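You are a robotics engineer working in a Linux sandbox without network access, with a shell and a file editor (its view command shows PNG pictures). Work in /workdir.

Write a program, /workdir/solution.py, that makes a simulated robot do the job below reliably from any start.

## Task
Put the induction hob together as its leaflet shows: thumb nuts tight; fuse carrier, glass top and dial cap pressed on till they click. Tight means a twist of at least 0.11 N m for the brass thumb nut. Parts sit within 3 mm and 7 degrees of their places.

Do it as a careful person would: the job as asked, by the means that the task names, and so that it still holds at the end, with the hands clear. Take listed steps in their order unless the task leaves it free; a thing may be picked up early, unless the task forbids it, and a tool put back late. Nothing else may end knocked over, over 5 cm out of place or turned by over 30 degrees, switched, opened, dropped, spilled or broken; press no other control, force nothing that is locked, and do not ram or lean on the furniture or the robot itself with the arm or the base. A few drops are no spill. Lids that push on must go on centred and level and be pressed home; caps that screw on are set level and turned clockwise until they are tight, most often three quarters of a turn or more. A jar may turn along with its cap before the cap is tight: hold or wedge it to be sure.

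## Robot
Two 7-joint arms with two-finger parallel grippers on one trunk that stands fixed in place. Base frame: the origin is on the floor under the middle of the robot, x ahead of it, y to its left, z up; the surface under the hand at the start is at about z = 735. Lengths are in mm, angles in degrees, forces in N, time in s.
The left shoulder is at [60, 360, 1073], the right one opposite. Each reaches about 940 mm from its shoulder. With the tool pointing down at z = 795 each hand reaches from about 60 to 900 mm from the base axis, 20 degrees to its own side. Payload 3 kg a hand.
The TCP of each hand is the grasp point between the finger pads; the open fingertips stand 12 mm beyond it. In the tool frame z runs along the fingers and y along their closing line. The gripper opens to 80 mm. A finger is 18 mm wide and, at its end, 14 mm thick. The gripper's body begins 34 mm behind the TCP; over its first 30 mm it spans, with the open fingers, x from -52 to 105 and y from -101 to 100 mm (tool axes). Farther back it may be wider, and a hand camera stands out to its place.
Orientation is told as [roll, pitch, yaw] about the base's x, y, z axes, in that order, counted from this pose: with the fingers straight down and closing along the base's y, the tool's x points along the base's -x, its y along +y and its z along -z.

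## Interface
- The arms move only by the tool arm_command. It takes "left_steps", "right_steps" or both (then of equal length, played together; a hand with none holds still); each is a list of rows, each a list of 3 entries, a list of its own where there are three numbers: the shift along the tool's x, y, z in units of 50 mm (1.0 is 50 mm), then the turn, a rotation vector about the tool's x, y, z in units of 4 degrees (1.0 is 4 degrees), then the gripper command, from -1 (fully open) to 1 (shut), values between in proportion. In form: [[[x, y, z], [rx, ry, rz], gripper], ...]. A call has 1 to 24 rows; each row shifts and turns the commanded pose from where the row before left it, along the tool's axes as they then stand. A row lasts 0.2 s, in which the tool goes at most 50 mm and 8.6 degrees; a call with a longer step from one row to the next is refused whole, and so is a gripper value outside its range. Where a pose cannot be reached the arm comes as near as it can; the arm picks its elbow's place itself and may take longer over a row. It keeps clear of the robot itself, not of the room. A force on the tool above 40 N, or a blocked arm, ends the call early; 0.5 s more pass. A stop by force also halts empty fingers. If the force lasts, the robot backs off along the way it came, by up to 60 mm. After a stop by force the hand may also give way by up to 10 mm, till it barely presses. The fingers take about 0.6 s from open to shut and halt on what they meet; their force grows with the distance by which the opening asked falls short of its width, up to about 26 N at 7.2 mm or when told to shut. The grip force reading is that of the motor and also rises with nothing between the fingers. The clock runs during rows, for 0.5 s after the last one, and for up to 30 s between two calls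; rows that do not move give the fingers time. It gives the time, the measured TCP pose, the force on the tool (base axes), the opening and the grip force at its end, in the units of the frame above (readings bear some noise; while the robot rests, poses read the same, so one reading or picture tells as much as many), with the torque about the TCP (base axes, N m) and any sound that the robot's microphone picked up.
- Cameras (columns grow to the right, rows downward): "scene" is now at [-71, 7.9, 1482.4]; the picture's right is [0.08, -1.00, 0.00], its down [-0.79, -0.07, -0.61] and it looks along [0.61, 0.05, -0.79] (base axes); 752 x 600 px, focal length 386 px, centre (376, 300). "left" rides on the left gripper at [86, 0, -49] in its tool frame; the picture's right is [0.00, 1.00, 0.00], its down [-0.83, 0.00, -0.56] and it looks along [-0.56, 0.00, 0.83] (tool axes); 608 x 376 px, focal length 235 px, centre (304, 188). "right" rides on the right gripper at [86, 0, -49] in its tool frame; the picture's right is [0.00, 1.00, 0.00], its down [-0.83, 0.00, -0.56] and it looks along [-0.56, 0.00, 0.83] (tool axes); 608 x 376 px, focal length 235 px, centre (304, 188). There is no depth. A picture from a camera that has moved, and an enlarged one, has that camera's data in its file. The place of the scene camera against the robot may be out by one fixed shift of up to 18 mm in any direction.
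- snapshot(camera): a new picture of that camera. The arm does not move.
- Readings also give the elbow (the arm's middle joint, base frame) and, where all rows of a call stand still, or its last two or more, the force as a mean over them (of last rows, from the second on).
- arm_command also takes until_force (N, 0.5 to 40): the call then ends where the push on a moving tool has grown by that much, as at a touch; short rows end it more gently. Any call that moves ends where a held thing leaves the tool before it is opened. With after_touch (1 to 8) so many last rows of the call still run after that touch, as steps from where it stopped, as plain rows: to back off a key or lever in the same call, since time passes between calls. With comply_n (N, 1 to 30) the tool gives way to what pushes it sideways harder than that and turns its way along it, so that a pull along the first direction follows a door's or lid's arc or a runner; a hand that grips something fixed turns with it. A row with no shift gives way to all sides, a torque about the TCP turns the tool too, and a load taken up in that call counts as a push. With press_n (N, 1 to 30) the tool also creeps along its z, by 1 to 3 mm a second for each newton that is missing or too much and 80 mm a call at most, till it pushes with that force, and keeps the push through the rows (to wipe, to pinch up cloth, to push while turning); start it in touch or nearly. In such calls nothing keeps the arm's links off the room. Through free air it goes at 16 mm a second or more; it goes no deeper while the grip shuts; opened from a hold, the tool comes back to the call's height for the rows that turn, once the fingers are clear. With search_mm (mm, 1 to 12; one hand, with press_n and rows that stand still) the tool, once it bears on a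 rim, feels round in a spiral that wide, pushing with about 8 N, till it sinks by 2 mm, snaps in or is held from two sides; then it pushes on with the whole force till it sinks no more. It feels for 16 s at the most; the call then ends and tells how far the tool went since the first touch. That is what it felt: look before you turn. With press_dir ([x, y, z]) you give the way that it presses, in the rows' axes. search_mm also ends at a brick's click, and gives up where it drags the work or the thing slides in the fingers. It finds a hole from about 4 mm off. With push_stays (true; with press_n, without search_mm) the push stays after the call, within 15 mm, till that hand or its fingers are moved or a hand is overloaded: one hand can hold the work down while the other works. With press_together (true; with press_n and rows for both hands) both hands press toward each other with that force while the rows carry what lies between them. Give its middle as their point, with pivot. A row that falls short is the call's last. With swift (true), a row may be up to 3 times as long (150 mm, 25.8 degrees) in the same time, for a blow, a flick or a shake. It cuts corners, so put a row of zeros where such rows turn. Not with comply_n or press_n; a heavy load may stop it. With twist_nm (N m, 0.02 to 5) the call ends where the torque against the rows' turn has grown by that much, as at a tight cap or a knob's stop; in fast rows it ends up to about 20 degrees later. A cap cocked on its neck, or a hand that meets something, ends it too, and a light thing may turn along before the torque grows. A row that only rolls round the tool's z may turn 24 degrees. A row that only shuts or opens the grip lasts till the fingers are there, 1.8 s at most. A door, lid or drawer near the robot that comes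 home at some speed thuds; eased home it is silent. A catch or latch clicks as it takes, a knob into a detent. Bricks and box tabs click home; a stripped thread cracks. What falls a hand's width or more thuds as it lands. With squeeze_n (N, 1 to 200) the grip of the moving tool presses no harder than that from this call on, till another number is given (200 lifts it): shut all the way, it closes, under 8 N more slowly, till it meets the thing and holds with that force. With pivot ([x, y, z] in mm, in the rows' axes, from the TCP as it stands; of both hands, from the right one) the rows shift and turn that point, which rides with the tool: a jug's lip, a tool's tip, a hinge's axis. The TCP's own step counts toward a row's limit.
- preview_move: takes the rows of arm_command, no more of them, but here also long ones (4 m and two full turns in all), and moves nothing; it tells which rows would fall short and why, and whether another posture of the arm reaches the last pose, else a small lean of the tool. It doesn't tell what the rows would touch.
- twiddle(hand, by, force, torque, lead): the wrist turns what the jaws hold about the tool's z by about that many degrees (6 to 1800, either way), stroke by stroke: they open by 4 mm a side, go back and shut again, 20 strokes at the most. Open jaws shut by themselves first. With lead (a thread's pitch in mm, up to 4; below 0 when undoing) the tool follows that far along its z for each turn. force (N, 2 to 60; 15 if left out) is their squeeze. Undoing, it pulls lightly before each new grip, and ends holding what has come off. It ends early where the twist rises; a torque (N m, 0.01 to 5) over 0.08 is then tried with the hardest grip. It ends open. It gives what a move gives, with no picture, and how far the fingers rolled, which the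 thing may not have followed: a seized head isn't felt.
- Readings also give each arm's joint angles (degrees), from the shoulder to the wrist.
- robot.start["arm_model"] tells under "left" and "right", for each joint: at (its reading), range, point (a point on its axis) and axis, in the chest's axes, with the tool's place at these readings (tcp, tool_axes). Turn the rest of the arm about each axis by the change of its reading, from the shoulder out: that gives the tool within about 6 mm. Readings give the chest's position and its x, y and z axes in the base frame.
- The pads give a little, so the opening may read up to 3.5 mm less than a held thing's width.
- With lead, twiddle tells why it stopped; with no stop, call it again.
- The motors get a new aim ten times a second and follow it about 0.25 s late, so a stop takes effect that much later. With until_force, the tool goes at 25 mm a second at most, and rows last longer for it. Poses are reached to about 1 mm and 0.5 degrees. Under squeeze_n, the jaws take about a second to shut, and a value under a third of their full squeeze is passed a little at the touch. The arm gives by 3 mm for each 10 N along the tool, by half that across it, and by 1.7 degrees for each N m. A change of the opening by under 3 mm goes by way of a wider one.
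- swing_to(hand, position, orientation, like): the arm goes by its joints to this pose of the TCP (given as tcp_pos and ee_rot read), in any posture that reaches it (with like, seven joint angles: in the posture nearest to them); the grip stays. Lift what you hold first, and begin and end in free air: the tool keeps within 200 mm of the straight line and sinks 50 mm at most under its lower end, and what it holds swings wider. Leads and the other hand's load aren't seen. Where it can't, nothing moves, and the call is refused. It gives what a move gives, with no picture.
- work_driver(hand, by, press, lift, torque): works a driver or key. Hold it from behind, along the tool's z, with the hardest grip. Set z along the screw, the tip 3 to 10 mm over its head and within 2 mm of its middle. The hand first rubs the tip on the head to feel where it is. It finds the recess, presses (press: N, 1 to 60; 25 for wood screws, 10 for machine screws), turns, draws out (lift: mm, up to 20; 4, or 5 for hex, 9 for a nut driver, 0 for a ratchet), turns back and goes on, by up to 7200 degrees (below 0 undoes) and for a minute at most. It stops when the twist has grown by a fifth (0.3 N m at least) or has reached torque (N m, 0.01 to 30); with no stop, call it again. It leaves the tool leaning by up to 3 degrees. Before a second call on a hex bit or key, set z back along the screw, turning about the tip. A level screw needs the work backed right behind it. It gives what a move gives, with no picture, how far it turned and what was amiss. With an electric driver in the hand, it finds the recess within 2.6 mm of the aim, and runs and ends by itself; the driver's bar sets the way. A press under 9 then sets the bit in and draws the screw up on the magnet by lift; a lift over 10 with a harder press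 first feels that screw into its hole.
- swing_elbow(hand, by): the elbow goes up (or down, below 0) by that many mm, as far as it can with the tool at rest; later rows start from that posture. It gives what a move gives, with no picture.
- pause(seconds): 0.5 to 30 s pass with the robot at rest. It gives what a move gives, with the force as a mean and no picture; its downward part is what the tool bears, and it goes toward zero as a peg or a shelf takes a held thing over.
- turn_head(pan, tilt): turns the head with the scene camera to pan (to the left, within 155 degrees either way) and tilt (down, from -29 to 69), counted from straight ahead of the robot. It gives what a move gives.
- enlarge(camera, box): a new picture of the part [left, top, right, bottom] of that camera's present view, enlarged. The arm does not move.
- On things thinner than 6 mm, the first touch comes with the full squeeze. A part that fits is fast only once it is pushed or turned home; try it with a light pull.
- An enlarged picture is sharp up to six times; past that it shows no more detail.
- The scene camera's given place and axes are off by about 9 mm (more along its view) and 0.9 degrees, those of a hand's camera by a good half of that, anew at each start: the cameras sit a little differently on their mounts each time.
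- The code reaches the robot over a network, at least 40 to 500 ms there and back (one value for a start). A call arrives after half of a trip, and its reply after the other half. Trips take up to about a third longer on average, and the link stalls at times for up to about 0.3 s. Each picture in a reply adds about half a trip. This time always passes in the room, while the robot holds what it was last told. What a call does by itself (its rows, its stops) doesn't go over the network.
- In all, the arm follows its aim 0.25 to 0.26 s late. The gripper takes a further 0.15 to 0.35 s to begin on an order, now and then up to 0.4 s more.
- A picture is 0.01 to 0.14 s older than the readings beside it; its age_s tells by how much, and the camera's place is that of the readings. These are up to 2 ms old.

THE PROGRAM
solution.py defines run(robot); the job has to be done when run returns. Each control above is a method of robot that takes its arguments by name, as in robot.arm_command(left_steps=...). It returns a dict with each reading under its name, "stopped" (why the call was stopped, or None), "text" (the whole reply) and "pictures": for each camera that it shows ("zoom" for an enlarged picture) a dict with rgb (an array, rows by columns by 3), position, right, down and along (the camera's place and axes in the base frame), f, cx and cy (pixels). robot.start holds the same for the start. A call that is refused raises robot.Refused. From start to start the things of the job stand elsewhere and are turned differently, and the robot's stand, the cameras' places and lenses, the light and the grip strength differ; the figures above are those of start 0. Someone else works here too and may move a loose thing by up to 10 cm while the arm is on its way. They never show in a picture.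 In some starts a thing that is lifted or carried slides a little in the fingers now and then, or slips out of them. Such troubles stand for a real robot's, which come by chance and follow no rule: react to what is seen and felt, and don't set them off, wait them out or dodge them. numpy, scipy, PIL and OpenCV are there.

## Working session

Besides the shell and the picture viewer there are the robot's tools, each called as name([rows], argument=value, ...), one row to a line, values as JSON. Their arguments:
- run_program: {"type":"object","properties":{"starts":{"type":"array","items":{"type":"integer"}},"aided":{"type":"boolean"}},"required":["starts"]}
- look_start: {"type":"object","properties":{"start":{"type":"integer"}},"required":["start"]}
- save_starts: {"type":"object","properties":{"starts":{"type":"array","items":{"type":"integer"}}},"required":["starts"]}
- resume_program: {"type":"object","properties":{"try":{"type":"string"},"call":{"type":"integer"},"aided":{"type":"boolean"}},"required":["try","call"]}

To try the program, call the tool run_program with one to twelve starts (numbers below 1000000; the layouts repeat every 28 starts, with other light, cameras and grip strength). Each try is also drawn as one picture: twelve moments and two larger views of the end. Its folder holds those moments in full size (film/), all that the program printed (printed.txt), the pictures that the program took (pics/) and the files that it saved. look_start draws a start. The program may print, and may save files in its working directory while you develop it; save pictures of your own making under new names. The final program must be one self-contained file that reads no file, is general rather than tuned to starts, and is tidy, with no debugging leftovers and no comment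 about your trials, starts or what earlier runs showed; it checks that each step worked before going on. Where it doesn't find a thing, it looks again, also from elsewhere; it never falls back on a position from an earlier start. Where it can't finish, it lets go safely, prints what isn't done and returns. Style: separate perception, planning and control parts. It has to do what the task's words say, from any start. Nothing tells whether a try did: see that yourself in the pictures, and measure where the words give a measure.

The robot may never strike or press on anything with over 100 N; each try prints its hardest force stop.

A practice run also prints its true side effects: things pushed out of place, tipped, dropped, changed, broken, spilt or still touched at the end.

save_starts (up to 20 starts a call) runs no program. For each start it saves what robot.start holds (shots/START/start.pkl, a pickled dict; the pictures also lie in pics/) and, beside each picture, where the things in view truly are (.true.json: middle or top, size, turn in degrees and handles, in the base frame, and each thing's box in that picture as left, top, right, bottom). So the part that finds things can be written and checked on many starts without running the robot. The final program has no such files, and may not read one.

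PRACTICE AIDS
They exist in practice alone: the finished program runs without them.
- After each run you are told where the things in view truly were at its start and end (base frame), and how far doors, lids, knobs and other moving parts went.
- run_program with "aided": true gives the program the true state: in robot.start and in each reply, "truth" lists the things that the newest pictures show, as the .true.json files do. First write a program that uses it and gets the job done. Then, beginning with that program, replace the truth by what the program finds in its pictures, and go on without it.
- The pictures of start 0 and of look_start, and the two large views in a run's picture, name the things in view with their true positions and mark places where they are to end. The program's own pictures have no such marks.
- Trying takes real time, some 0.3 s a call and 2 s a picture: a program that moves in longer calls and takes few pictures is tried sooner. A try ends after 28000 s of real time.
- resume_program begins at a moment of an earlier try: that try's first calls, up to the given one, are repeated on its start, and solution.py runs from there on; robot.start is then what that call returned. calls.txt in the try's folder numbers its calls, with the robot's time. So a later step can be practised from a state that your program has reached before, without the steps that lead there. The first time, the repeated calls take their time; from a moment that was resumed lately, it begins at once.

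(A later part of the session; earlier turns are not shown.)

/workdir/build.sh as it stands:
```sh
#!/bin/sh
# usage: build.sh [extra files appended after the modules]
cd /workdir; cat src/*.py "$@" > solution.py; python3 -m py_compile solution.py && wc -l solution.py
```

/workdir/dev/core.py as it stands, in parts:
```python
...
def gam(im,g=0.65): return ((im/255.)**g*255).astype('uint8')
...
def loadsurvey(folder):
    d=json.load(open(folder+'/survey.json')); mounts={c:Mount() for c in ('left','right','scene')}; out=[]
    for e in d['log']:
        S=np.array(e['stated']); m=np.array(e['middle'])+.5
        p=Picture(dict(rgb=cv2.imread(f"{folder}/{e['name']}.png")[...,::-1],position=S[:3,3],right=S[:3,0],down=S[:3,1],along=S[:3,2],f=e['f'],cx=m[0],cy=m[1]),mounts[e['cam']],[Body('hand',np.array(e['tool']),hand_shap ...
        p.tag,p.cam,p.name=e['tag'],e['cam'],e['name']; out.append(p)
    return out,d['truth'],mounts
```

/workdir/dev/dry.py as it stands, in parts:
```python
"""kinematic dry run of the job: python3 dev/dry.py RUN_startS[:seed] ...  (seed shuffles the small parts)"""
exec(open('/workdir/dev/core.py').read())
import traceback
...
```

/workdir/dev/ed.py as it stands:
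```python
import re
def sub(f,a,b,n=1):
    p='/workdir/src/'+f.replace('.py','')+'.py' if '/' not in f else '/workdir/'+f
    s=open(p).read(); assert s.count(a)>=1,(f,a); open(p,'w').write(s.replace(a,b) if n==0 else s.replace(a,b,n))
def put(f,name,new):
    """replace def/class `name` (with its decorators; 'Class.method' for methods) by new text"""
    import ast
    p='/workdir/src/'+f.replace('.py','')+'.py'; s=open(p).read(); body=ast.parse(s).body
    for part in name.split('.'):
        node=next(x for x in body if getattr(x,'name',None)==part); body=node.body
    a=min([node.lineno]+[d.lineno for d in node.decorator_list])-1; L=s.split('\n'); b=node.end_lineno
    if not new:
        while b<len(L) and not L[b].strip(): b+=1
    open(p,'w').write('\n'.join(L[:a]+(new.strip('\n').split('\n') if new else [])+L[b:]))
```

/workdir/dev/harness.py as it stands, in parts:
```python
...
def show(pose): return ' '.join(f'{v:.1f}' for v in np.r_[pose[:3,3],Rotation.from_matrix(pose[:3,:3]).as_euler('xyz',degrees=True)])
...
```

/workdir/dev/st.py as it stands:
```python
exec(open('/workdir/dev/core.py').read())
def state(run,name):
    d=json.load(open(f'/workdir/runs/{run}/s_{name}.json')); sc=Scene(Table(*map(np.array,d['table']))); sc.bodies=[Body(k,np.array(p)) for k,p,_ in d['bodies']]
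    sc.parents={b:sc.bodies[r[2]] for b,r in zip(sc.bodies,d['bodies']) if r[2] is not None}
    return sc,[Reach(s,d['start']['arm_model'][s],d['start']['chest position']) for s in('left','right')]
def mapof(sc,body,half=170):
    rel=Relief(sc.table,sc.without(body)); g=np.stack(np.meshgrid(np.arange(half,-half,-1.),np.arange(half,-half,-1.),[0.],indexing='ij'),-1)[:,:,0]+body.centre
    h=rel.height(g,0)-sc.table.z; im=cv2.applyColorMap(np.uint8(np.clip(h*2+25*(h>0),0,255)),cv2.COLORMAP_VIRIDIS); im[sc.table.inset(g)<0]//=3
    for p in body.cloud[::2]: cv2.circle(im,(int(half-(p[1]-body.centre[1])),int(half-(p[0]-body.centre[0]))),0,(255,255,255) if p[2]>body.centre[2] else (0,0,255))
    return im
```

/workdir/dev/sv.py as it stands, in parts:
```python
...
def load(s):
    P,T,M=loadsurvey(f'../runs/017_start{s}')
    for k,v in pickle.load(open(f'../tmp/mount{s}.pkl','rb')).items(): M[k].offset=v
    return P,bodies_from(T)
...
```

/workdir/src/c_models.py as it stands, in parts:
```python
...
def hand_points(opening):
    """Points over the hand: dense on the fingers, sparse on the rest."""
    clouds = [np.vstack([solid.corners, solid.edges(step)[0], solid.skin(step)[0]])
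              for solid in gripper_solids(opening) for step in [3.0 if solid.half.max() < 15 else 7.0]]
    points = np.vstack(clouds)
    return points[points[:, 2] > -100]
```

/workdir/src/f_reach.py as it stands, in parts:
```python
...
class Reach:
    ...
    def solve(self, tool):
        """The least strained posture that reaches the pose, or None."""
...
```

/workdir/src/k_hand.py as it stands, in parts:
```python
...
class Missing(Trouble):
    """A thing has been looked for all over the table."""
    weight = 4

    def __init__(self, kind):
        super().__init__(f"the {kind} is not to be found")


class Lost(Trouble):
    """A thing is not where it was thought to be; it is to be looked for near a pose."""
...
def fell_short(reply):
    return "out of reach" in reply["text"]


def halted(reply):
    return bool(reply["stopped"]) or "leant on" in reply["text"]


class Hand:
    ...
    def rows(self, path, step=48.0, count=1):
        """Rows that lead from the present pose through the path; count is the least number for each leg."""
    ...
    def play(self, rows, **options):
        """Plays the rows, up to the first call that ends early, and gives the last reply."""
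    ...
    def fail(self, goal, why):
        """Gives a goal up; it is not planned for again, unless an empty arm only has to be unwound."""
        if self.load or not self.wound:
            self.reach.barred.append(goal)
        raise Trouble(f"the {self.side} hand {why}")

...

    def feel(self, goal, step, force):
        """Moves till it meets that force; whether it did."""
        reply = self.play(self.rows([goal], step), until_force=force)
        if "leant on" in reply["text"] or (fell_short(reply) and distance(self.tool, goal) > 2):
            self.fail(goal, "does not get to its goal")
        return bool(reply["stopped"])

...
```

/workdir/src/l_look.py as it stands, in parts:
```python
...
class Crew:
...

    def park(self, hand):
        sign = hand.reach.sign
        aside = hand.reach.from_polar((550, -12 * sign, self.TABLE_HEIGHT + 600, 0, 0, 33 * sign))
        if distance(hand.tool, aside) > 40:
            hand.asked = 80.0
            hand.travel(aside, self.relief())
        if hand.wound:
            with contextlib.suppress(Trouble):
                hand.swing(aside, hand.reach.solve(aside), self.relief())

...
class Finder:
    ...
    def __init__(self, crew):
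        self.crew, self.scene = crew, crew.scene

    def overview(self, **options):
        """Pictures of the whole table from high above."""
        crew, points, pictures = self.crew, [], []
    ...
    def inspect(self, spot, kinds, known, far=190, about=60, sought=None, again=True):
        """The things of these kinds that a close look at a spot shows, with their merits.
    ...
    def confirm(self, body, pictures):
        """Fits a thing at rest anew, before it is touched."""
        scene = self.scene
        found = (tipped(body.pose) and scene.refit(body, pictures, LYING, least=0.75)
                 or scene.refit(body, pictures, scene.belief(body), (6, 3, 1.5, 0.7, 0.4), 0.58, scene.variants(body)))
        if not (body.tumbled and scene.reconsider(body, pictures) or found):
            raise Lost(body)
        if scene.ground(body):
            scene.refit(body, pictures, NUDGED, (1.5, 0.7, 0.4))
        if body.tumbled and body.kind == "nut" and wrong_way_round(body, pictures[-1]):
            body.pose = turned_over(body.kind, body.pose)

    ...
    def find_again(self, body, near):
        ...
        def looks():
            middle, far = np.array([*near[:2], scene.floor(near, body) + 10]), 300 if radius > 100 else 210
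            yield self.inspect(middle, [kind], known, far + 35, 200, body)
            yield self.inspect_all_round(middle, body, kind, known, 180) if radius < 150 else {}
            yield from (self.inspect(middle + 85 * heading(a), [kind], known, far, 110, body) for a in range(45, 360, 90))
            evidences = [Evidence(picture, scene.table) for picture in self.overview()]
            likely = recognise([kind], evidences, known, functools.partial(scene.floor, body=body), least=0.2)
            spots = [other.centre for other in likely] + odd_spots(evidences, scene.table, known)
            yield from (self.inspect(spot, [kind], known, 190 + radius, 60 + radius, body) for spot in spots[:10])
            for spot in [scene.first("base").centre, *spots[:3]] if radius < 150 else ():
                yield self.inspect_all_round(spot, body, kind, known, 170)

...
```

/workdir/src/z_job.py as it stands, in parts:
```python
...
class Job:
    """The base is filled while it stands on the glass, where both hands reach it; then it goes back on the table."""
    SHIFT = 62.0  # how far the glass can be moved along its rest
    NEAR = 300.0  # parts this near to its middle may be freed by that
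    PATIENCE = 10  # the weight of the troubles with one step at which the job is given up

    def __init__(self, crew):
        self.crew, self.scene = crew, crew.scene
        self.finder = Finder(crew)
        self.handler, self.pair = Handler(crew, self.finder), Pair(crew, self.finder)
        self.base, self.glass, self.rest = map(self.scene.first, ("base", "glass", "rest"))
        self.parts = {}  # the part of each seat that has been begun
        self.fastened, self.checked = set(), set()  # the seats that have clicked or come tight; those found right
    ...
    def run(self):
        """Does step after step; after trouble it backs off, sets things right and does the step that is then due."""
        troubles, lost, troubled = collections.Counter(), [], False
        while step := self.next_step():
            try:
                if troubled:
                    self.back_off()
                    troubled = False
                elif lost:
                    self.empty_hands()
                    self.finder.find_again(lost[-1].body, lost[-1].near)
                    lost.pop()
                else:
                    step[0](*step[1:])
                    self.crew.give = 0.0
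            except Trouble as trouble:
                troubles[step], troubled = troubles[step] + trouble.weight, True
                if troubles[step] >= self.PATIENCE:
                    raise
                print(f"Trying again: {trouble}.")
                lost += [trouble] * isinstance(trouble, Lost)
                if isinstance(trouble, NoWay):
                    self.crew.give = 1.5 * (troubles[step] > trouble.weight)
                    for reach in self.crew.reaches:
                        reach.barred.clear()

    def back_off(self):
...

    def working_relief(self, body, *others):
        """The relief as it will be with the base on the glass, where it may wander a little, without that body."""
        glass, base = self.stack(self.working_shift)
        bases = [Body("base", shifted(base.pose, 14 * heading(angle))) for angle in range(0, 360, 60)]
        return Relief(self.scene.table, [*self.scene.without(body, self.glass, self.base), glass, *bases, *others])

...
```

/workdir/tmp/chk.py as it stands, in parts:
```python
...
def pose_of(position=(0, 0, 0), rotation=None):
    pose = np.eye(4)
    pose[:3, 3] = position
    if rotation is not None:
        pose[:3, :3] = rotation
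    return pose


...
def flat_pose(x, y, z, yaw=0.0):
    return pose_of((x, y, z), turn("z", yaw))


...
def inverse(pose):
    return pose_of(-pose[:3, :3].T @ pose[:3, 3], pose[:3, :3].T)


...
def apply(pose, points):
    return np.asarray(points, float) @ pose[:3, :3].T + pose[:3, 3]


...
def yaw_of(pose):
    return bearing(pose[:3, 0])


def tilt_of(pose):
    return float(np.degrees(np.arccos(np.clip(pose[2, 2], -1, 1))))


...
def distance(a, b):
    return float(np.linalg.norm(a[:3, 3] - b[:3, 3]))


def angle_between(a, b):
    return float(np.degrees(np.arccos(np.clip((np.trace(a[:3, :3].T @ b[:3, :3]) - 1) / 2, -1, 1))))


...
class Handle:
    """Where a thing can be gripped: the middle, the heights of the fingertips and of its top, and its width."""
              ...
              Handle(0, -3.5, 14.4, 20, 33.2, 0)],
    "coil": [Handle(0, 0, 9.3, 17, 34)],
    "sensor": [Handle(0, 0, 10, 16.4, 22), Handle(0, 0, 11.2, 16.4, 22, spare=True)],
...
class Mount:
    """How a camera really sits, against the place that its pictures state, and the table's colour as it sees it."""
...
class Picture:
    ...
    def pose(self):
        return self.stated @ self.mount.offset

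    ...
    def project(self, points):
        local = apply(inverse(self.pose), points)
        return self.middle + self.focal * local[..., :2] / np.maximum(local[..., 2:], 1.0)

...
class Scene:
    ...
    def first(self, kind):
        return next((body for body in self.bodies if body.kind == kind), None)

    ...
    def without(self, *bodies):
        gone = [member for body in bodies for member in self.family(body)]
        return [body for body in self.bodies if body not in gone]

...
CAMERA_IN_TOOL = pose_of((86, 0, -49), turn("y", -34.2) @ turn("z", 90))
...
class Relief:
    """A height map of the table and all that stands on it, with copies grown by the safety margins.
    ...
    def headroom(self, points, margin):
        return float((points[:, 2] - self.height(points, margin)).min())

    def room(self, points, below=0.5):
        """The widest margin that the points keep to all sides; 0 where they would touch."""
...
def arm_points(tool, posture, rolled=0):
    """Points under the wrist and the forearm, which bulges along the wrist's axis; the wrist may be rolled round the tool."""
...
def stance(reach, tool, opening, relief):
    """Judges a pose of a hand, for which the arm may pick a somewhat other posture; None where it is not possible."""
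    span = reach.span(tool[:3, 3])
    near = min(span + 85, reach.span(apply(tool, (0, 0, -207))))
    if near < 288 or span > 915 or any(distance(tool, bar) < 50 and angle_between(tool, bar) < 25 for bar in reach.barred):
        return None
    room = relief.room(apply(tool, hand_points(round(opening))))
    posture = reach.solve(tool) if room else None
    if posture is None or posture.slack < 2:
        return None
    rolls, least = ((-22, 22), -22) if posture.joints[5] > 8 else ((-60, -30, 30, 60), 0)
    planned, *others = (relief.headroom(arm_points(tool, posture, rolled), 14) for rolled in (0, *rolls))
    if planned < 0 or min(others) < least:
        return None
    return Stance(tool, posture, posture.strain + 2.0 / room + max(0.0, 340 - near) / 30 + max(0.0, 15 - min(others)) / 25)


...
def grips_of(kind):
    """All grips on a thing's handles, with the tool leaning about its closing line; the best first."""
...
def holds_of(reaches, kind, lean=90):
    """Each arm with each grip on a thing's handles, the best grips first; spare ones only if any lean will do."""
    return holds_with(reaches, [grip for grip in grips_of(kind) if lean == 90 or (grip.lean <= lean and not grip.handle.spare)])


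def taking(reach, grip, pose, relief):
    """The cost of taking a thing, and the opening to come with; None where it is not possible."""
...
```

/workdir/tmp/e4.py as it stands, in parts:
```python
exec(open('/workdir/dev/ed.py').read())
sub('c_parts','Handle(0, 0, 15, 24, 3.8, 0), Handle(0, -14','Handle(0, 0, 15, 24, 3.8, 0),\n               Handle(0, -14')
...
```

run_program(starts=[145,146,147,148,149,150])

```text
start 145: the program ran to its end; ended at 1744 s after 997 calls; force stops 0; side effects: none; picture: runs/034_start145/film.png
truly, at the start (base frame, mm): hob base middle [742.0, 314.0, 761.0], turned -135.0 degrees; hob fan rotor middle [773.0, 33.0, 743.0], turned -122.0 degrees; hob fan bracket middle [651.0, 429.0, 741.0], turned -136.0 degrees; air guide middle [917.0, -190.0, 748.0], turned -55.0 degrees; hob main board middle [651.0, -155.0, 746.0], turned -133.0 degrees; hob heat sink middle [744.0, -339.0, 749.0], turned 1.0 degrees; mains inlet middle [331.0, 116.0, 745.0], turned -30.0 degrees; vent grille middle [861.0, -114.0, 747.0], turned 58.0 degrees; hob coil middle [888.0, 155.0, 744.0], turned -135.0 degrees; heat sensor middle [594.0, -99.0, 744.0], turned -135.0 degrees; green key board middle [746.0, -199.0, 752.0], turned -44.0 degrees; display module middle [747.0, -84.0, 744.0], turned 84.0 degrees; red fuse carrier middle [798.0, -246.0, 744.0], turned -14.0 degrees; brass thumb nut middle [489.0, 252.0, 741.0], turned -159.0 degrees; brass thumb nut middle [378.0, -29.0, 741.0], turned 77.0 degrees; hob glass top middle [511.0, 58.0, 778.0], turned -135.0 degrees
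truly, at the end (base frame, mm): hob base middle [732.0, -202.0, 761.0], turned -134.0 degrees; vent grille middle [793.0, -60.0, 759.0], turned -134.0 degrees; hob glass top middle [732.0, -202.0, 788.0], turned -134.0 degrees; hob dial cap middle [618.0, -259.0, 811.0], turned -55.0 degrees
Trying again: the right hand met something beside the guide.
Trying again: the guide is not where it was.
Trying again: the main board is not where it was.

start 146: the program ran to its end; ended at 1650 s after 910 calls; force stops 0; side effects: none; picture: runs/034_start146/film.png
truly, at the start (base frame, mm): hob base middle [689.0, 343.0, 761.0], turned -135.0 degrees; hob fan rotor middle [725.0, 82.0, 743.0], turned -136.0 degrees; hob fan bracket middle [589.0, 457.0, 741.0], turned -140.0 degrees; air guide middle [865.0, -129.0, 748.0], turned -127.0 degrees; hob main board middle [666.0, -82.0, 746.0], turned 44.0 degrees; hob heat sink middle [691.0, -273.0, 749.0], turned 123.0 degrees; mains inlet middle [307.0, 184.0, 745.0], turned -80.0 degrees; vent grille middle [768.0, -18.0, 747.0], turned -146.0 degrees; hob coil middle [859.0, 195.0, 744.0], turned -131.0 degrees; heat sensor middle [481.0, -113.0, 743.0], turned 81.0 degrees; green key board middle [754.0, -225.0, 752.0], turned -139.0 degrees; display module middle [818.0, -96.0, 744.0], turned -92.0 degrees; red fuse carrier middle [622.0, -203.0, 744.0], turned 165.0 degrees; brass thumb nut middle [421.0, 281.0, 741.0], turned -15.0 degrees; brass thumb nut middle [266.0, 94.0, 741.0], turned -35.0 degrees; hob glass top middle [459.0, 93.0, 778.0], turned -134.0 degrees
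truly, at the end (base frame, mm): hob base middle [698.0, -162.0, 761.0], turned -133.0 degrees; hob glass top middle [698.0, -162.0, 788.0], turned -133.0 degrees; hob dial cap middle [585.0, -223.0, 811.0], turned 148.0 degrees

start 147: the program ran to its end; ended at 1826 s after 921 calls; force stops 0; side effects: none; picture: runs/034_start147/film.png
truly, at the start (base frame, mm): hob base middle [684.0, 351.0, 761.0], turned -130.0 degrees; hob fan rotor middle [733.0, 89.0, 743.0], turned -144.0 degrees; hob fan bracket middle [599.0, 511.0, 741.0], turned -138.0 degrees; air guide middle [756.0, 4.0, 748.0], turned -134.0 degrees; hob main board middle [619.0, -124.0, 746.0], turned -135.0 degrees; hob heat sink middle [844.0, -155.0, 749.0], turned -103.0 degrees; mains inlet middle [362.0, 227.0, 745.0], turned -49.0 degrees; vent grille middle [781.0, -79.0, 747.0], turned -43.0 degrees; hob coil middle [859.0, 202.0, 744.0], turned -134.0 degrees; heat sensor middle [684.0, -283.0, 743.0], turned 34.0 degrees; green key board middle [737.0, -239.0, 752.0], turned -149.0 degrees; display module middle [523.0, -182.0, 744.0], turned 152.0 degrees; red fuse carrier middle [479.0, -119.0, 744.0], turned 94.0 degrees; brass thumb nut middle [439.0, 317.0, 741.0], turned 63.0 degrees; brass thumb nut middle [482.0, 267.0, 741.0], turned 39.0 degrees; brass thumb nut middle [260.0, 162.0, 741.0], turned 10.0 degrees
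truly, at the end (base frame, mm): hob base middle [706.0, -157.0, 761.0], turned -137.0 degrees; vent grille middle [774.0, -18.0, 759.0], turned 43.0 degrees; hob glass top middle [706.0, -157.0, 788.0], turned -137.0 degrees; hob dial cap middle [589.0, -209.0, 811.0], turned 33.0 degrees
Trying again: the inlet is not where it was.
Trying again: the bracket is not where it was.

start 148: the program ran to its end; ended at 1151 s after 778 calls; force stops 0; side effects: none; picture: runs/034_start148/film.png
truly, at the start (base frame, mm): hob base middle [771.0, 421.0, 761.0], turned -133.0 degrees; hob fan rotor middle [798.0, 144.0, 743.0], turned -129.0 degrees; hob fan bracket middle [635.0, 499.0, 741.0], turned -132.0 degrees; air guide middle [845.0, 48.0, 748.0], turned 153.0 degrees; hob main board middle [733.0, -55.0, 746.0], turned -127.0 degrees; hob heat sink middle [712.0, 90.0, 753.0], turned -135.0 degrees; mains inlet middle [364.0, 215.0, 745.0], turned -7.0 degrees; vent grille middle [864.0, -52.0, 747.0], turned -74.0 degrees; hob coil middle [928.0, 263.0, 744.0], turned -134.0 degrees; green key board middle [810.0, -180.0, 752.0], turned 178.0 degrees; display module middle [668.0, 46.0, 748.0], turned -135.0 degrees; red fuse carrier middle [583.0, -63.0, 744.0], turned 134.0 degrees; brass thumb nut middle [366.0, 118.0, 741.0], turned 167.0 degrees; brass thumb nut middle [535.0, 416.0, 741.0], turned 166.0 degrees; hob glass top middle [540.0, 149.0, 778.0], turned -136.0 degrees; hob dial cap middle [469.0, 332.0, 743.0], turned -13.0 degrees
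truly, at the end (base frame, mm): hob base middle [536.0, 152.0, 820.0], turned -136.0 degrees; hob fan rotor middle [479.0, 146.0, 810.0], turned -81.0 degrees; hob fan bracket middle [479.0, 146.0, 825.0], turned 44.0 degrees; air guide middle [590.0, 194.0, 814.0], turned -136.0 degrees; hob main board middle [616.0, 142.0, 817.0], turned -136.0 degrees; hob heat sink middle [582.0, 126.0, 816.0], turned 44.0 degrees; mains inlet middle [555.0, 32.0, 820.0], turned -136.0 degrees; vent grille middle [601.0, 293.0, 818.0], turned -135.0 degrees; hob coil middle [754.0, 391.0, 744.0], turned 0.0 degrees; heat sensor middle [619.0, -124.0, 743.0], turned 92.0 degrees; green key board middle [810.0, -180.0, 752.0], turned 178.0 degrees; display module middle [668.0, 46.0, 748.0], turned -135.0 degrees; red fuse carrier middle [660.0, 154.0, 817.0], turned 44.0 degrees; brass thumb nut middle [660.0, -168.0, 741.0], turned -12.0 degrees; brass thumb nut middle [535.0, 416.0, 741.0], turned 166.0 degrees; brass thumb nut middle [714.0, 580.0, 741.0], turned 95.0 degrees
Trying again: the rotor is not to be found.
Trying again: the left hand does not get to its goal.
Trying again: there is no free place for the coil.
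Trying again: the left hand does not get to its goal.
Trying again: there is no free place for the coil.
Trying again: the left hand does not get to its goal.
Trying again: there is no free place for the coil.
Gave up: the left hand does not get to its goal. Not done: coil, sensor, nut, nut, nut, key board, display, glass, cap

start 149: the program ran to its end; ended at 1890 s after 1094 calls; force stops 1, the hardest at 40 N; side effects: none; picture: runs/034_start149/film.png
truly, at the start (base frame, mm): hob base middle [812.0, -43.0, 761.0], turned -180.0 degrees; hob fan rotor middle [661.0, -264.0, 743.0], turned 174.0 degrees; hob fan bracket middle [777.0, 109.0, 741.0], turned 179.0 degrees; air guide middle [617.0, -349.0, 748.0], turned -20.0 degrees; hob main board middle [417.0, -334.0, 746.0], turned -178.0 degrees; hob heat sink middle [514.0, -251.0, 753.0], turned 174.0 degrees; mains inlet middle [280.0, -270.0, 745.0], turned 108.0 degrees; vent grille middle [552.0, -540.0, 747.0], turned -83.0 degrees; hob coil middle [846.0, -264.0, 744.0], turned 176.0 degrees; heat sensor middle [498.0, -480.0, 743.0], turned -39.0 degrees; green key board middle [372.0, -490.0, 752.0], turned -154.0 degrees; red fuse carrier middle [573.0, -469.0, 744.0], turned 171.0 degrees; brass thumb nut middle [887.0, 131.0, 741.0], turned 100.0 degrees; brass thumb nut middle [640.0, 111.0, 741.0], turned 131.0 degrees; hob glass top middle [452.0, -70.0, 778.0], turned -180.0 degrees; hob dial cap middle [578.0, 104.0, 743.0], turned 3.0 degrees
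truly, at the end (base frame, mm): hob base middle [744.0, -45.0, 761.0], turned 92.0 degrees; mains inlet middle [642.0, 21.0, 761.0], turned 92.0 degrees; hob glass top middle [744.0, -45.0, 788.0], turned 92.0 degrees; hob dial cap middle [782.0, 77.0, 811.0], turned 7.0 degrees
Trying again: the inlet is not where it was.
Trying again: the coil is not where it was.
Trying again: the coil is not where it was.
Trying again: the coil is not where it was.
Trying again: the coil is not where it was.
Trying again: the coil is not where it was.
Trying again: the coil is not where it was.
Trying again: the coil is not where it was.

start 150: the program ran to its end; ended at 1898 s after 1113 calls; force stops 1, the hardest at 40 N; side effects: none; picture: runs/034_start150/film.png
truly, at the start (base frame, mm): hob base middle [725.0, 449.0, 761.0], turned -135.0 degrees; hob fan rotor middle [770.0, 168.0, 743.0], turned -132.0 degrees; hob fan bracket middle [591.0, 539.0, 741.0], turned -133.0 degrees; air guide middle [812.0, 34.0, 748.0], turned 54.0 degrees; hob main board middle [654.0, -18.0, 746.0], turned -135.0 degrees; hob heat sink middle [728.0, 80.0, 749.0], turned -154.0 degrees; mains inlet middle [393.0, 106.0, 745.0], turned 160.0 degrees; vent grille middle [879.0, -22.0, 747.0], turned 117.0 degrees; hob coil middle [906.0, 304.0, 744.0], turned -138.0 degrees; heat sensor middle [723.0, -112.0, 743.0], turned -158.0 degrees; green key board middle [801.0, -78.0, 752.0], turned -143.0 degrees; display module middle [633.0, 81.0, 748.0], turned -135.0 degrees; red fuse carrier middle [547.0, -29.0, 744.0], turned -144.0 degrees; brass thumb nut middle [276.0, 224.0, 741.0], turned -125.0 degrees; brass thumb nut middle [325.0, 254.0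, 741.0], turned -44.0 degrees; brass thumb nut middle [478.0, 454.0, 741.0], turned 38.0 degrees
truly, at the end (base frame, mm): hob base middle [784.0, -66.0, 761.0], turned -46.0 degrees; mains inlet middle [904.0, -46.0, 761.0], turned -46.0 degrees; vent grille middle [644.0, 0.0, 759.0], turned 134.0 degrees; hob glass top middle [784.0, -66.0, 788.0], turned -46.0 degrees; hob dial cap middle [837.0, -182.0, 811.0], turned -151.0 degrees; fan blades middle [609.0, -737.0, 980.0], turned to 0.0 degrees (shut 0.0, open 360.0)
truly, parts that move: fan blades turns from 0 (shut) to 360 (open) degrees: 0 at the start, 0 to 0 on the way, 0 at the end
Trying again: the right hand met something beside the nut.
Trying again: the nut does not come tight.
```

```bash
cd /workdir && tail -42 runs/034_start148/calls.txt | awk '{printf "%s:%s:%s ", $1,$2,substr($4,1,4)}'; echo; cat > tmp/pp.py <<'E'
exec(open('/workdir/dev/core.py').read())
def shots(run):
    out=[]
    for f in sorted(glob.glob(f'/workdir/runs/{run}/pics/*.json'),key=lambda f:int(os.path.basename(f).split('_')[0])):
        if 'scene' in f or 'zoom' in f: continue
        d=json.load(open(f)); T=pose_of(d['position'],np.array([d['right'],d['down'],d['along']]).T)@inverse(CAMERA_IN_TOOL); out.append((f[:-4]+'png',T))
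    return out
def line(f,T): return f'{os.path.basename(f)[:-4]} {T[:3,3].round()} lean {180-tilt_of(T):.0f} yaw {yaw_of(T):.0f}'
def sheet(files,name,cols=4,w=380):
    ims=[cv2.putText(cv2.resize(gam(cv2.imread(f),.7),(w,w*376//608)),os.path.basename(f),(4,14),0,.45,(0,255,255),1) for f in files]; ims+=[0*ims[0]]*(-len(ims)%cols)
    cv2.imwrite(name,np.vstack([np.hstack(ims[i:i+cols]) for i in range(0,len(ims),cols)]))
E
python3 - <<'E'
exec(open('/workdir/tmp/pp.py').read())
S=shots('034_start148')
for s in S[-8:]: print(line(*s))
sheet([s[0] for s in S[-6:]],'/workdir/tmp/c148.png',3)
E
python3 - <<'E'
import pickle
d=pickle.load(open('/workdir/shots/8/start.pkl','rb')); print(d['arm_model']['left'][0] if isinstance(d['arm_model']['left'],list) else str(d['arm_model']['left'])[:200])
E
```

```text
737:1072.9:arm_ 738:1074.5:arm_ 739:1082.1:arm_ 740:1084.5:arm_ 741:1084.6:snap 742:1084.8:enla 743:1086.8:arm_ 744:1087.7:arm_ 745:1088.9:arm_ 746:1090.8:arm_ 747:1098.7:arm_ 748:1101.1:arm_ 749:1101.3:snap 750:1101.5:enla 751:1103.4:arm_ 752:1104.3:arm_ 753:1105.5:arm_ 754:1107.2:arm_ 755:1115.1:arm_ 756:1118.1:arm_ 757:1118.2:snap 758:1118.5:enla 759:1120.3:arm_ 760:1121.9:arm_ 761:1123.1:arm_ 762:1124.0:arm_ 763:1125.7:arm_ 764:1127.2:arm_ 765:1128.8:arm_ 766:1135.6:arm_ 767:1136.8:arm_ 768:1137.0:snap 769:1137.9:arm_ 770:1138.9:arm_ 771:1139.8:arm_ 772:1142.0:arm_ 773:1143.6:arm_ 774:1145.0:arm_ 775:1146.0:arm_ 776:1146.1:snap 777:1146.4:enla 778:1151.0:arm_ 
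775_right [559.  34. 828.] lean 0 yaw 43
780_right [559.  35. 873.] lean 0 yaw 43
786_left [932. 256. 829.] lean 38 yaw -14
794_left [933. 255. 828.] lean 38 yaw -14
802_left [932. 254. 829.] lean 38 yaw -14
811_left [932. 255. 830.] lean 38 yaw -14
822_left [758. 400. 785.] lean 38 yaw 120
830_left [758. 400. 821.] lean 38 yaw 120
{'at': [-1.79, -0.98, -0.03, 127.84, 0.0, 53.14, -1.82], 'range': [[-164.0, 164.0], [-99.0, 99.0], [-164.0, 164.0], [6.0, 174.0], [-164.0, 164.0], [-33.0, 179.0], [-209.0, 119.0]], 'point': [[60.0, 36
```

View /workdir/tmp/c148.png

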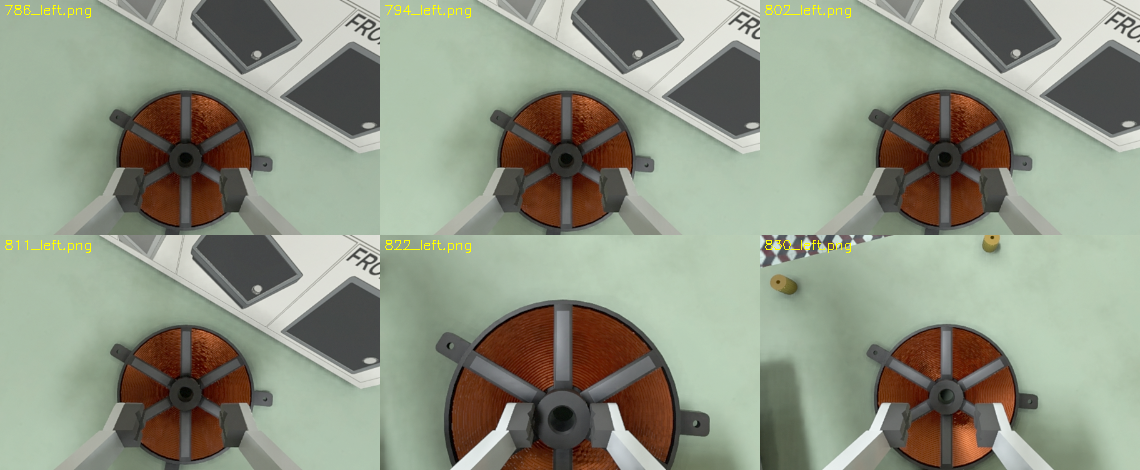

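```bash
cd /workdir && grep -n "slack\|strain\|barred" src/f_reach.py; python3 - <<'E'
exec(open('/workdir/dev/st.py').read())
import glob
run=[r.split('/')[-2] for r in sorted(glob.glob('/workdir/runs/*/s_base.json')) if int(r.split('start')[1].split('/')[0])%28==8][-1]; print(run)
sc,R=state(run,'base'); c=sc.first('coil'); print(show(c.pose)); c.pose=flat_pose(935,254,735,-134); rel=Relief(sc.table,sc.without(c))
for re,g in holds_of(R,'coil'):
    t=taking(re,g,c.pose,rel)
    if t: T=c.pose@g.entry; p=re.solve(T); print(re.sign,g.lean,round(yaw_of(T)),g.handle.spare,T[:3,3].round(),f'cost {g.cost:.1f}+{t[0]:.1f} slack {p.slack:.0f} j4 {p.joints[3]:.0f}')
E
python3 - <<'E'
exec(open('/workdir/tmp/pp.py').read())
S=shots('034_start149'); 
def cop(f):
    i=cv2.imread(f).astype(int); return ((i[...,2]>2*i[...,1]-20)&(i[...,2]>70)&(i[...,0]<i[...,1])).mean()
I=[k for k,s in enumerate(S) if k>60 and cop(s[0])>.012]; print(I[:3],len(I),len(S))
k0=next(k for k in I if np.linalg.norm(S[k][1][:2,3]-(846,-264))<40 and S[k][1][2,3]<850); T=S[k0:k0+44]
print(' | '.join(f'{os.path.basename(f)[:5]} {P[0,3]:.0f},{P[1,3]:.0f},{P[2,3]:.0f}' for f,P in T)); sheet([s[0] for s in T[:30]],'/workdir/tmp/c149.png',6,230)
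E
```

```text
11:    """An arm's joint angles for one pose of its tool, and how far they are from being strained."""
15:    slack: float
16:    strain: float
27:        self.barred = []  # poses that the arm has turned out not to reach
58:        """The least strained posture that reaches the pose, or None."""
92:        slack = np.minimum(joints - self.limits[:, 0], self.limits[:, 1] - joints).min(1)
93:        slack = np.minimum(slack, upper + fore - length)
97:        good = (np.abs(share) <= 1) & (slack > 0) & (swivel < 55) & (np.abs(joints[:, 4]) < 100)
100:        strain = np.where(good, swivel / 60 + np.abs(joints[:, 4]) / 200 + 3 * np.exp(-slack / 8), np.inf)
101:        best = strain.argmin()
102:        return Posture(joints[best], elbow[best], wrist[best], float(slack[best]), float(strain[best]))
030_start120
[ 932.27  253.47  735.      0.     -0.   -134.13]
[76, 96, 100] 46 212
653_r 841,-273,825 | 660_r 842,-273,772 | 665_r 759,-175,991 | 669_r 843,-276,829 | 677_r 842,-276,771 | 681_r 744,-200,993 | 684_r 711,-184,825 | 688_r 672,-187,992 | 691_r 712,-182,827 | 695_r 675,-186,992 | 697_r 711,-184,826 | 701_r 675,-188,990 | 703_r 712,-183,829 | 707_r 673,-186,993 | 709_r 712,-184,828 | 713_r 673,-185,992 | 715_r 717,-144,1001 | 718_r 631,-148,1000 | 721_r 631,-226,1002 | 724_r 716,-225,1002 | 728_r 718,-145,998 | 731_r 632,-147,996 | 734_r 632,-226,995 | 737_r 716,-223,996 | 740_r 712,-184,836 | 748_r 710,-183,781 | 751_r 480,-67,891 | 755_r 480,-68,877 | 766_r 480,-68,899 | 768_r 497,-480,828 | 777_r 498,-480,771 | 781_r 481,-68,895 | 786_r 482,-68,880 | 798_r 481,-68,907 | 804_l 884,132,824 | 812_l 885,131,766 | 816_l 686,62,775 | 826_l 684,62,812 | 829_l 686,62,821 | 837_l 686,61,764 | 842_l 397,-109,884 | 847_l 398,-108,870 | 869_l 394,-106,900 | 873_l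 640,109,821
```

View /workdir/tmp/c149.png

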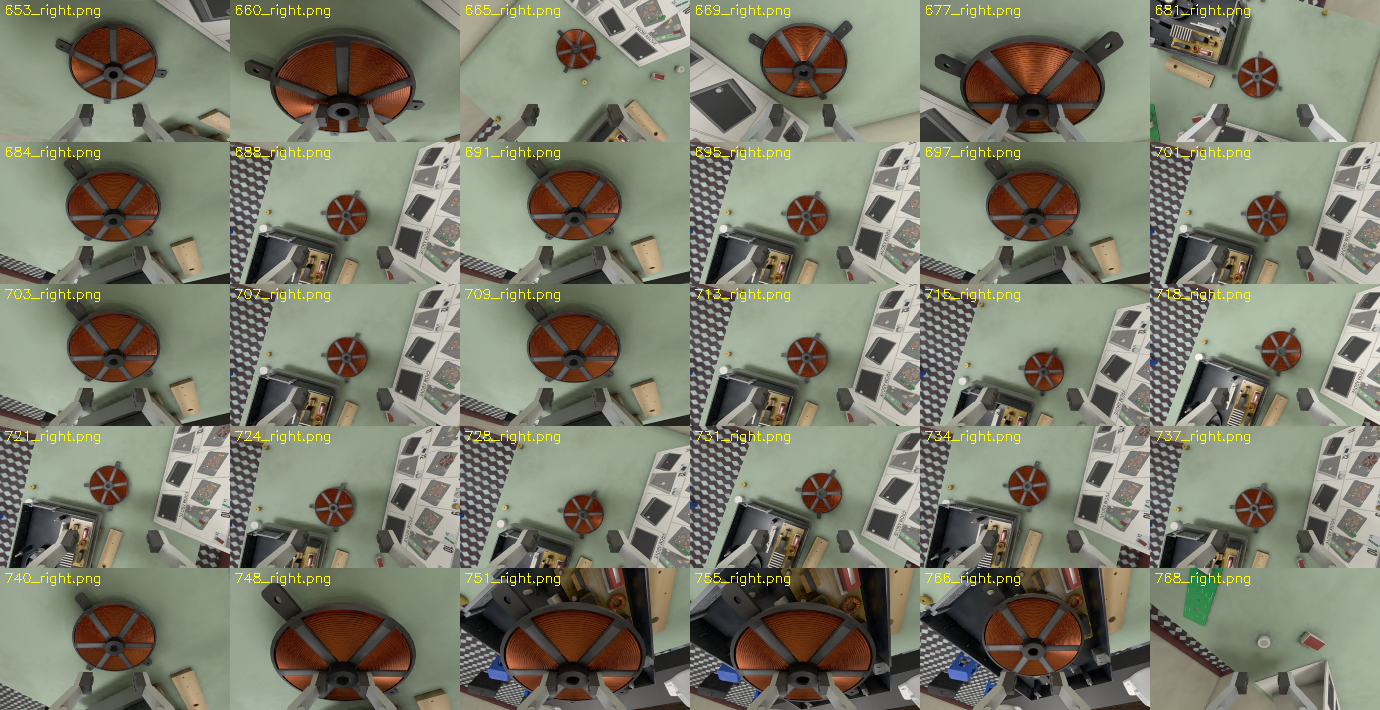

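```bash
cd /workdir && grep -A7 "def coil_solids" src/c_models.py; grep -h "grasp coil" $(ls -d runs/0{2[4-9],3[0-3]}* | awk -F'start' '{print $0"/log.txt"}') 2>/dev/null | awk '{print $5,$7}' | sort | uniq -c | tr '\n' ';'; echo; cat > tmp/c8.py <<'E'
exec(open('/workdir/dev/st.py').read())
print(sorted({g.lean for g in grips_of('coil')}))
for name in('clear','base'):
  sc,R=state('030_start120',name); c=sc.first('coil'); c.pose=flat_pose(933,254,735,-134); rel=Relief(sc.table,sc.without(c)); re=R[0]; print(name,re.shoulder.round())
  for lean in (28,38,47):
    out=[]
    for g in sorted((g for g in grips_of('coil') if g.lean==lean),key=lambda g:yaw_of(c.pose@g.entry)):
        T=c.pose@g.entry; p=re.solve(T)
        if p: out.append(f'yaw {yaw_of(T):.0f} slack {p.slack:.0f} j6 {p.joints[5]:.0f} room {rel.room(apply(T,hand_points(40)))} arm '+'/'.join(f'{rel.headroom(arm_points(T,p,r),14):.0f}' for r in(0,-22,22)))
    print(' ',lean,out)
E
python3 tmp/c8.py; grep -n -B1 -A8 "def upset" src/b_shapes.py src/c_*.py | cut -c1-140
```

```text
def coil_solids():
    solids = [rod(0, 0, 78, 0, 8, "dark", 0.5), disc(0, 0, 74.8, 8, "copper"),
              rod(0, 0, 17, 8, 17, "dark"), disc(0, 0, 7.5, 17)]
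    for angle in EARS:
        solids += [box(76, 101, -8, 8, 0, 4, "dark", frame=flat_pose(0, 0, 0, angle)),
                   disc(*92 * heading(angle)[:2], 2.4, 4)]
    return solids + [box(17, 75, -6.3, 6.3, 8, 8.3, "dark", 0, flat_pose(0, 0, 0, 60 * k)) for k in range(6)]

     38 left 0;      9 left 10;      4 left 19;     19 left 28;     18 left 38;     16 right 0;      2 right 10;
[0, 10, 19, 28, 38, 47]
clear [  60.  360. 1073.]
  28 []
  38 ['yaw -14 slack 7 j6 17 room 14 arm 21/26/27', 'yaw 16 slack 3 j6 25 room 14 arm -7/-2/17']
  47 ['yaw -44 slack 1 j6 30 room 14 arm -8/14/-18', 'yaw -14 slack 12 j6 3 room 14 arm -10/-18/-8', 'yaw 16 slack 10 j6 12 room 6 arm -43/-39/-16']
base [  60.  360. 1073.]
  28 []
  38 ['yaw -14 slack 7 j6 17 room 14 arm 4/21/-17', 'yaw 16 slack 3 j6 25 room 14 arm -33/-29/-27']
  47 ['yaw -44 slack 1 j6 30 room 14 arm 27/25/17', 'yaw -14 slack 12 j6 3 room 14 arm -27/-33/-52', 'yaw 16 slack 10 j6 12 room 14 arm -87/-83/-60']
```

```bash
cd /workdir && cat > tmp/e5.py <<'E'
exec(open('/workdir/dev/ed.py').read())
sub('c_parts','"coil": [Handle(0, 0, 9.3, 17, 34)],','"coil": [Handle(0, 0, 9.3, 17, 34), Handle(0, 0, 9.3, 17, 34, spare=True)],')
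sub('f_reach','''        self.barred = []  # poses that the arm has turned out not to reach
''','''        self.barred = []  # poses that the arm has turned out not to reach
        self.berth = 25.0  # how far plans keep from those: that many degrees, or twice as many mm
''')
sub('g_relief','''    if near < 288 or span > 915 or any(distance(tool, bar) < 50 and angle_between(tool, bar) < 25 for bar in reach.barred):
        return None
''','''    if near < 288 or span > 915:
        return None
    if any(distance(tool, bar) < 2 * reach.berth and angle_between(tool, bar) < reach.berth for bar in reach.barred):
        return None
''')
sub('l_look','''    def park(self, hand):
''','''    def relent(self, dead_ends):
        """After one dead end, plans may come near the poses that have failed; after two, try them anew and lack a little room."""
        self.give = 1.5 * (dead_ends > 1)
        for reach in self.reaches:
            reach.berth = 4.0 if dead_ends else 25.0
            if dead_ends > 1:
                reach.barred.clear()

    def park(self, hand):
''')
sub('z_job','PATIENCE = 10 ','PATIENCE = 20 ')
sub('k_hand','''all over the table."""
    weight = 4''','''all over the table."""
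    weight = 7''')
sub('z_job','troubles, lost, troubled = collections.Counter(), [], False','troubles, lost, troubled, dead_ends = collections.Counter(), [], False, 0')
sub('z_job','''                    self.crew.give = 0.0
''','''                    dead_ends = 0
                    self.crew.relent(dead_ends)
''')
sub('z_job','''                    self.crew.give = 1.5 * (troubles[step] > trouble.weight)
                    for reach in self.crew.reaches:
                        reach.barred.clear()
''','''                    dead_ends += 1
                    self.crew.relent(dead_ends)
''')
put('k_hand','Hand.move','''    def strive(self, goal, step, **options):
        """Plays the rows to a goal, and goes on if one of the last falls short at the limit of the reach."""
        for _ in range(4):
            reply = self.play(self.rows([goal], step), **options)
            if halted(reply) or not fell_short(reply) or not 2 < distance(self.tool, goal) < 25:
                break
        if "leant on" in reply["text"] or (fell_short(reply) and distance(self.tool, goal) > 3):
            self.fail(goal, "does not get to its goal")
        return reply

    def move(self, goal, step=48.0):
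        """Moves through free air."""
        if self.strive(goal, step)["stopped"]:
            self.fail(goal, "was stopped on its way")
''')
put('k_hand','Hand.feel','''    def feel(self, goal, step, force):
        """Moves till it meets that force; whether it did."""
        return bool(self.strive(goal, step, until_force=force)["stopped"])
''')
sub('l_look','''        self.crew, self.scene = crew, crew.scene

    def overview''','''        self.crew, self.scene = crew, crew.scene
        self.doubts = collections.Counter()  # how often in a row a close look has not borne a thing out

    def overview''')
sub('l_look','''or found):
            raise Lost(body)
''','''or found):
            self.doubts[body] += 1
            raise Lost(body)
        self.doubts[body] = 0
''')
sub('l_look','''            yield self.inspect(middle, [kind], known, far + 35, 200, body)
''','''            misled = radius < 150 and self.doubts[body] % 3 == 2  # by a single look, which takes it to lie on a flat floor
            yield {} if misled else self.inspect(middle, [kind], known, far + 35, 200, body)
''')
E
python3 tmp/e5.py && ./build.sh && grep -n "hand\.move(\|self\.move(" src/k_hand.py src/m_handle.py src/l_look.py src/z_job.py | sed -E 's/ +/ /g' | cut -c1-120; sed -n '/def fail/,/def push/p' src/k_hand.py | head -32; python3 tmp/c8.py | tail -3 | tr -d "'" ; python3 - <<'E'
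exec(open('/workdir/tmp/pp.py').read())
S=shots('034_start150'); C=[l.split() for l in open('/workdir/runs/034_start150/calls.txt')]; print([c[0] for c in C if c[3]=='twiddle'])
E
```

```text
3377 solution.py
src/k_hand.py:167: self.move(blend(here, aim, 0.7 if distance(here, aim) < 1 else 1.0), step=20)
src/k_hand.py:193: self.move(goal, step=step)
src/m_handle.py:94: hand.move(raised(start, np.ptp(body.cloud[:, 2]) + 6))
src/m_handle.py:98: hand.move(shifted(hand.tool, -6 * unit(shift)), step=6)
src/m_handle.py:139: hand.move(shifted(goal, (clear + 6) * way))
src/m_handle.py:140: hand.move(shifted(goal, clear * way))
src/m_handle.py:152: hand.move(raised(hand.tool, 14), step=4)
src/m_handle.py:277: hand.move(raised(home, 16))
src/m_handle.py:293: hand.move(over, step=4)
src/m_handle.py:298: hand.move(raised(hand.tool, home[2, 3] - hand.tool[2, 3]), step=4)
src/m_handle.py:345: hand.move(raised(tool, 6))
    def fail(self, goal, why):
        """Gives a goal up; it is not planned for again, unless an empty arm only has to be unwound."""
        if self.load or not self.wound:
            self.reach.barred.append(goal)
        raise Trouble(f"the {self.side} hand {why}")

    def strive(self, goal, step, **options):
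        """Plays the rows to a goal, and goes on if one of the last falls short at the limit of the reach."""
        for _ in range(4):
            reply = self.play(self.rows([goal], step), **options)
            if halted(reply) or not fell_short(reply) or not 2 < distance(self.tool, goal) < 25:
                break
        if "leant on" in reply["text"] or (fell_short(reply) and distance(self.tool, goal) > 3):
            self.fail(goal, "does not get to its goal")
        return reply

    def move(self, goal, step=48.0):
        """Moves through free air."""
        if self.strive(goal, step)["stopped"]:
            self.fail(goal, "was stopped on its way")

    def feel(self, goal, step, force):
        """Moves till it meets that force; whether it did."""
        return bool(self.strive(goal, step, until_force=force)["stopped"])

    def push(self, force, **options):
  28 []
  38 [yaw -24 slack 5 j6 21 room 14 arm 9/28/-1, yaw -14 slack 7 j6 17 room 14 arm 4/21/-17, yaw -4 slack 8 j6 15 room 14 arm -19/2/-31, yaw 6 slack 6 j6 19 room 14 arm -31/-19/-33, yaw 16 slack 3 j6 25 room 14 arm -33/-29/-27]
  47 [yaw -44 slack 1 j6 30 room 14 arm 27/25/17, yaw -34 slack 5 j6 20 room 14 arm 15/-13/17, yaw -24 slack 9 j6 10 room 14 arm -24/0/-33, yaw -14 slack 12 j6 3 room 14 arm -27/-33/-52, yaw -4 slack 13 j6 2 room 14 arm -71/-47/-67, yaw 6 slack 12 j6 5 room 14 arm -85/-71/-68, yaw 16 slack 10 j6 12 room 14 arm -87/-83/-60, yaw 26 slack 4 j6 23 room 14 arm -79/-87/-45]
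['772', '774', '776', '844', '846', '865', '902', '904', '906']
```

```bash
cd /workdir && grep -A42 "^def recognise(" src/e_find.py; grep -A8 "def rotor_solids" src/c_models.py | cut -c1-150; for r in runs/03[023]*; do grep -a "recognise" $r/log.txt | head -30 | grep -o "rotor 0\.[0-9]*" | cut -c7- | tr '\n' '/'; echo -n ' '; done; python3 - <<'E'
exec(open('/workdir/tmp/pp.py').read())
S=shots('034_start148'); out=[]
for f,T in S[:140]:
    p=Picture(dict(json.load(open(f[:-3]+'json')),rgb=cv2.imread(f)[...,::-1].copy()),Mount()); q=p.project(np.array([798,144,743.])); d=np.linalg.norm(p.eye-(798,144,743))
    if abs(q[0]-304)<70 and abs(q[1]-188)<110 and d<260 and int(os.path.basename(f).split('_')[0])<640: out.append(f)
print(len(out),[os.path.basename(f) for f in out]); sheet(out[:8],'/workdir/tmp/r148.png',4,300)
E
```

```text
def recognise(wanted, evidences, known, floor, attitudes=attitudes, least=0.3):
    """Finds as many of the wanted kinds as the pictures show, the surest first: {body: merit}."""
    for evidence in evidences:
        evidence.explain(known)
    rated = []
    for kind, over in itertools.product(sorted(set(wanted)), (False, True)):
        ways = [attitude for attitude in attitudes(kind) if tipped(attitude) == over]
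        scored = guesses(kind, evidences, known, floor, ways) if ways else []
        rated += [((0.87 if over else 1) * merit(body, evidences, known), body)
                  for body in distinct(scored, 3 + 2 * wanted.count(kind))]
        for evidence in evidences:
            evidence.layers.clear()
    found = {}
    for rating, body in sorted(rated, key=lambda item: -item[0] * item[1].shape.radius ** 0.15):
        free = all(max(overlap(body, other), overlap(other, body)) < 0.2 for other in found)
        if rating > least and free and [b.kind for b in found].count(body.kind) < wanted.count(body.kind):
            found[body] = rating
    return found


def crossing(evidences, points):
    """Where the lines of sight to a point in each of two pictures come nearest, and by how much they miss each other."""
    eyes = np.array([evidence.picture.eye for evidence in evidences])
    ways = np.array(points) - eyes
    ends = eyes + np.linalg.lstsq(ways.T * (1, -1), eyes[1] - eyes[0], rcond=None)[0][:, None] * ways
    return ends.mean(0), np.linalg.norm(ends[0] - ends[1])


def all_attitudes(kind):
    """Rotations spread evenly over all that a thing can have."""
    heights = np.linspace(1, -1, 70)
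    ups = [np.sqrt(1 - z * z) * heading(137.5 * k) + z * UP for k, z in enumerate(heights)]
    return [attitude_of(up).T @ turn("z", yaw) for up in ups for yaw in spaced(0, SYMMETRY.get(kind, 360), 20)]


def recognise_propped(kind, evidences, known, floor):
    """Finds a part that has fallen on others, at any height and in any attitude, in several pictures: {body: merit}."""
    shape, table, places = SHAPES[kind], floor(None), []
    for evidence in evidences:
        evidence.explain(known)
    bodies = distinct(guesses(kind, evidences, known, floor, attitudes(kind)), 4)
    spots = {evidence: evidence.spots(shape, table + 60) for evidence in evidences}
    for pair in itertools.combinations(evidences, 2):
def rotor_solids():
    solids = [rod(0, 0, 15, 0, 16, "grey"), disc(0, 0, 2.3, 16), underneath(disc(0, 0, 2.3, 0))]
    for k, side in itertools.product(range(7), (1, -1)):
        frame = pose_of((0, 0, 4.5), turn("z", k * 360 / 7) @ turn("x", 25) @ turn("z", 11 * side))
        solids.append(box(14, 42.5, -7 * side, 1.4 * side, -0.5, 0.5, "grey", 0, frame))
    return solids


def bracket_solids():
0.55/0.59/0.58/0.58/0.57/ 0.49/0.65/ 0.51/0.60/ 0.31/0.64/0.48/0.38/ 0.58/ 0.41/0.62/0.48/ 0.51/0.68/0.56/0.61/ 0.47/0.67/0.56/0.58/ 0.49/0.64/ 0.51/0.64/ 0.53/0.61/ 0.22/0.61/ 0.54/0.63/   0.49/0.64/ 0.50/0.58/ 0.47/0.69/ 0.53/0.69/ 0.51/0.71/ 0.23/0.57/0.56/ 0.53/0.41/ 8 ['069_left.png', '072_left.png', '103_left.png', '416_left.png', '450_left.png', '475_left.png', '478_left.png', '487_left.png']
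```

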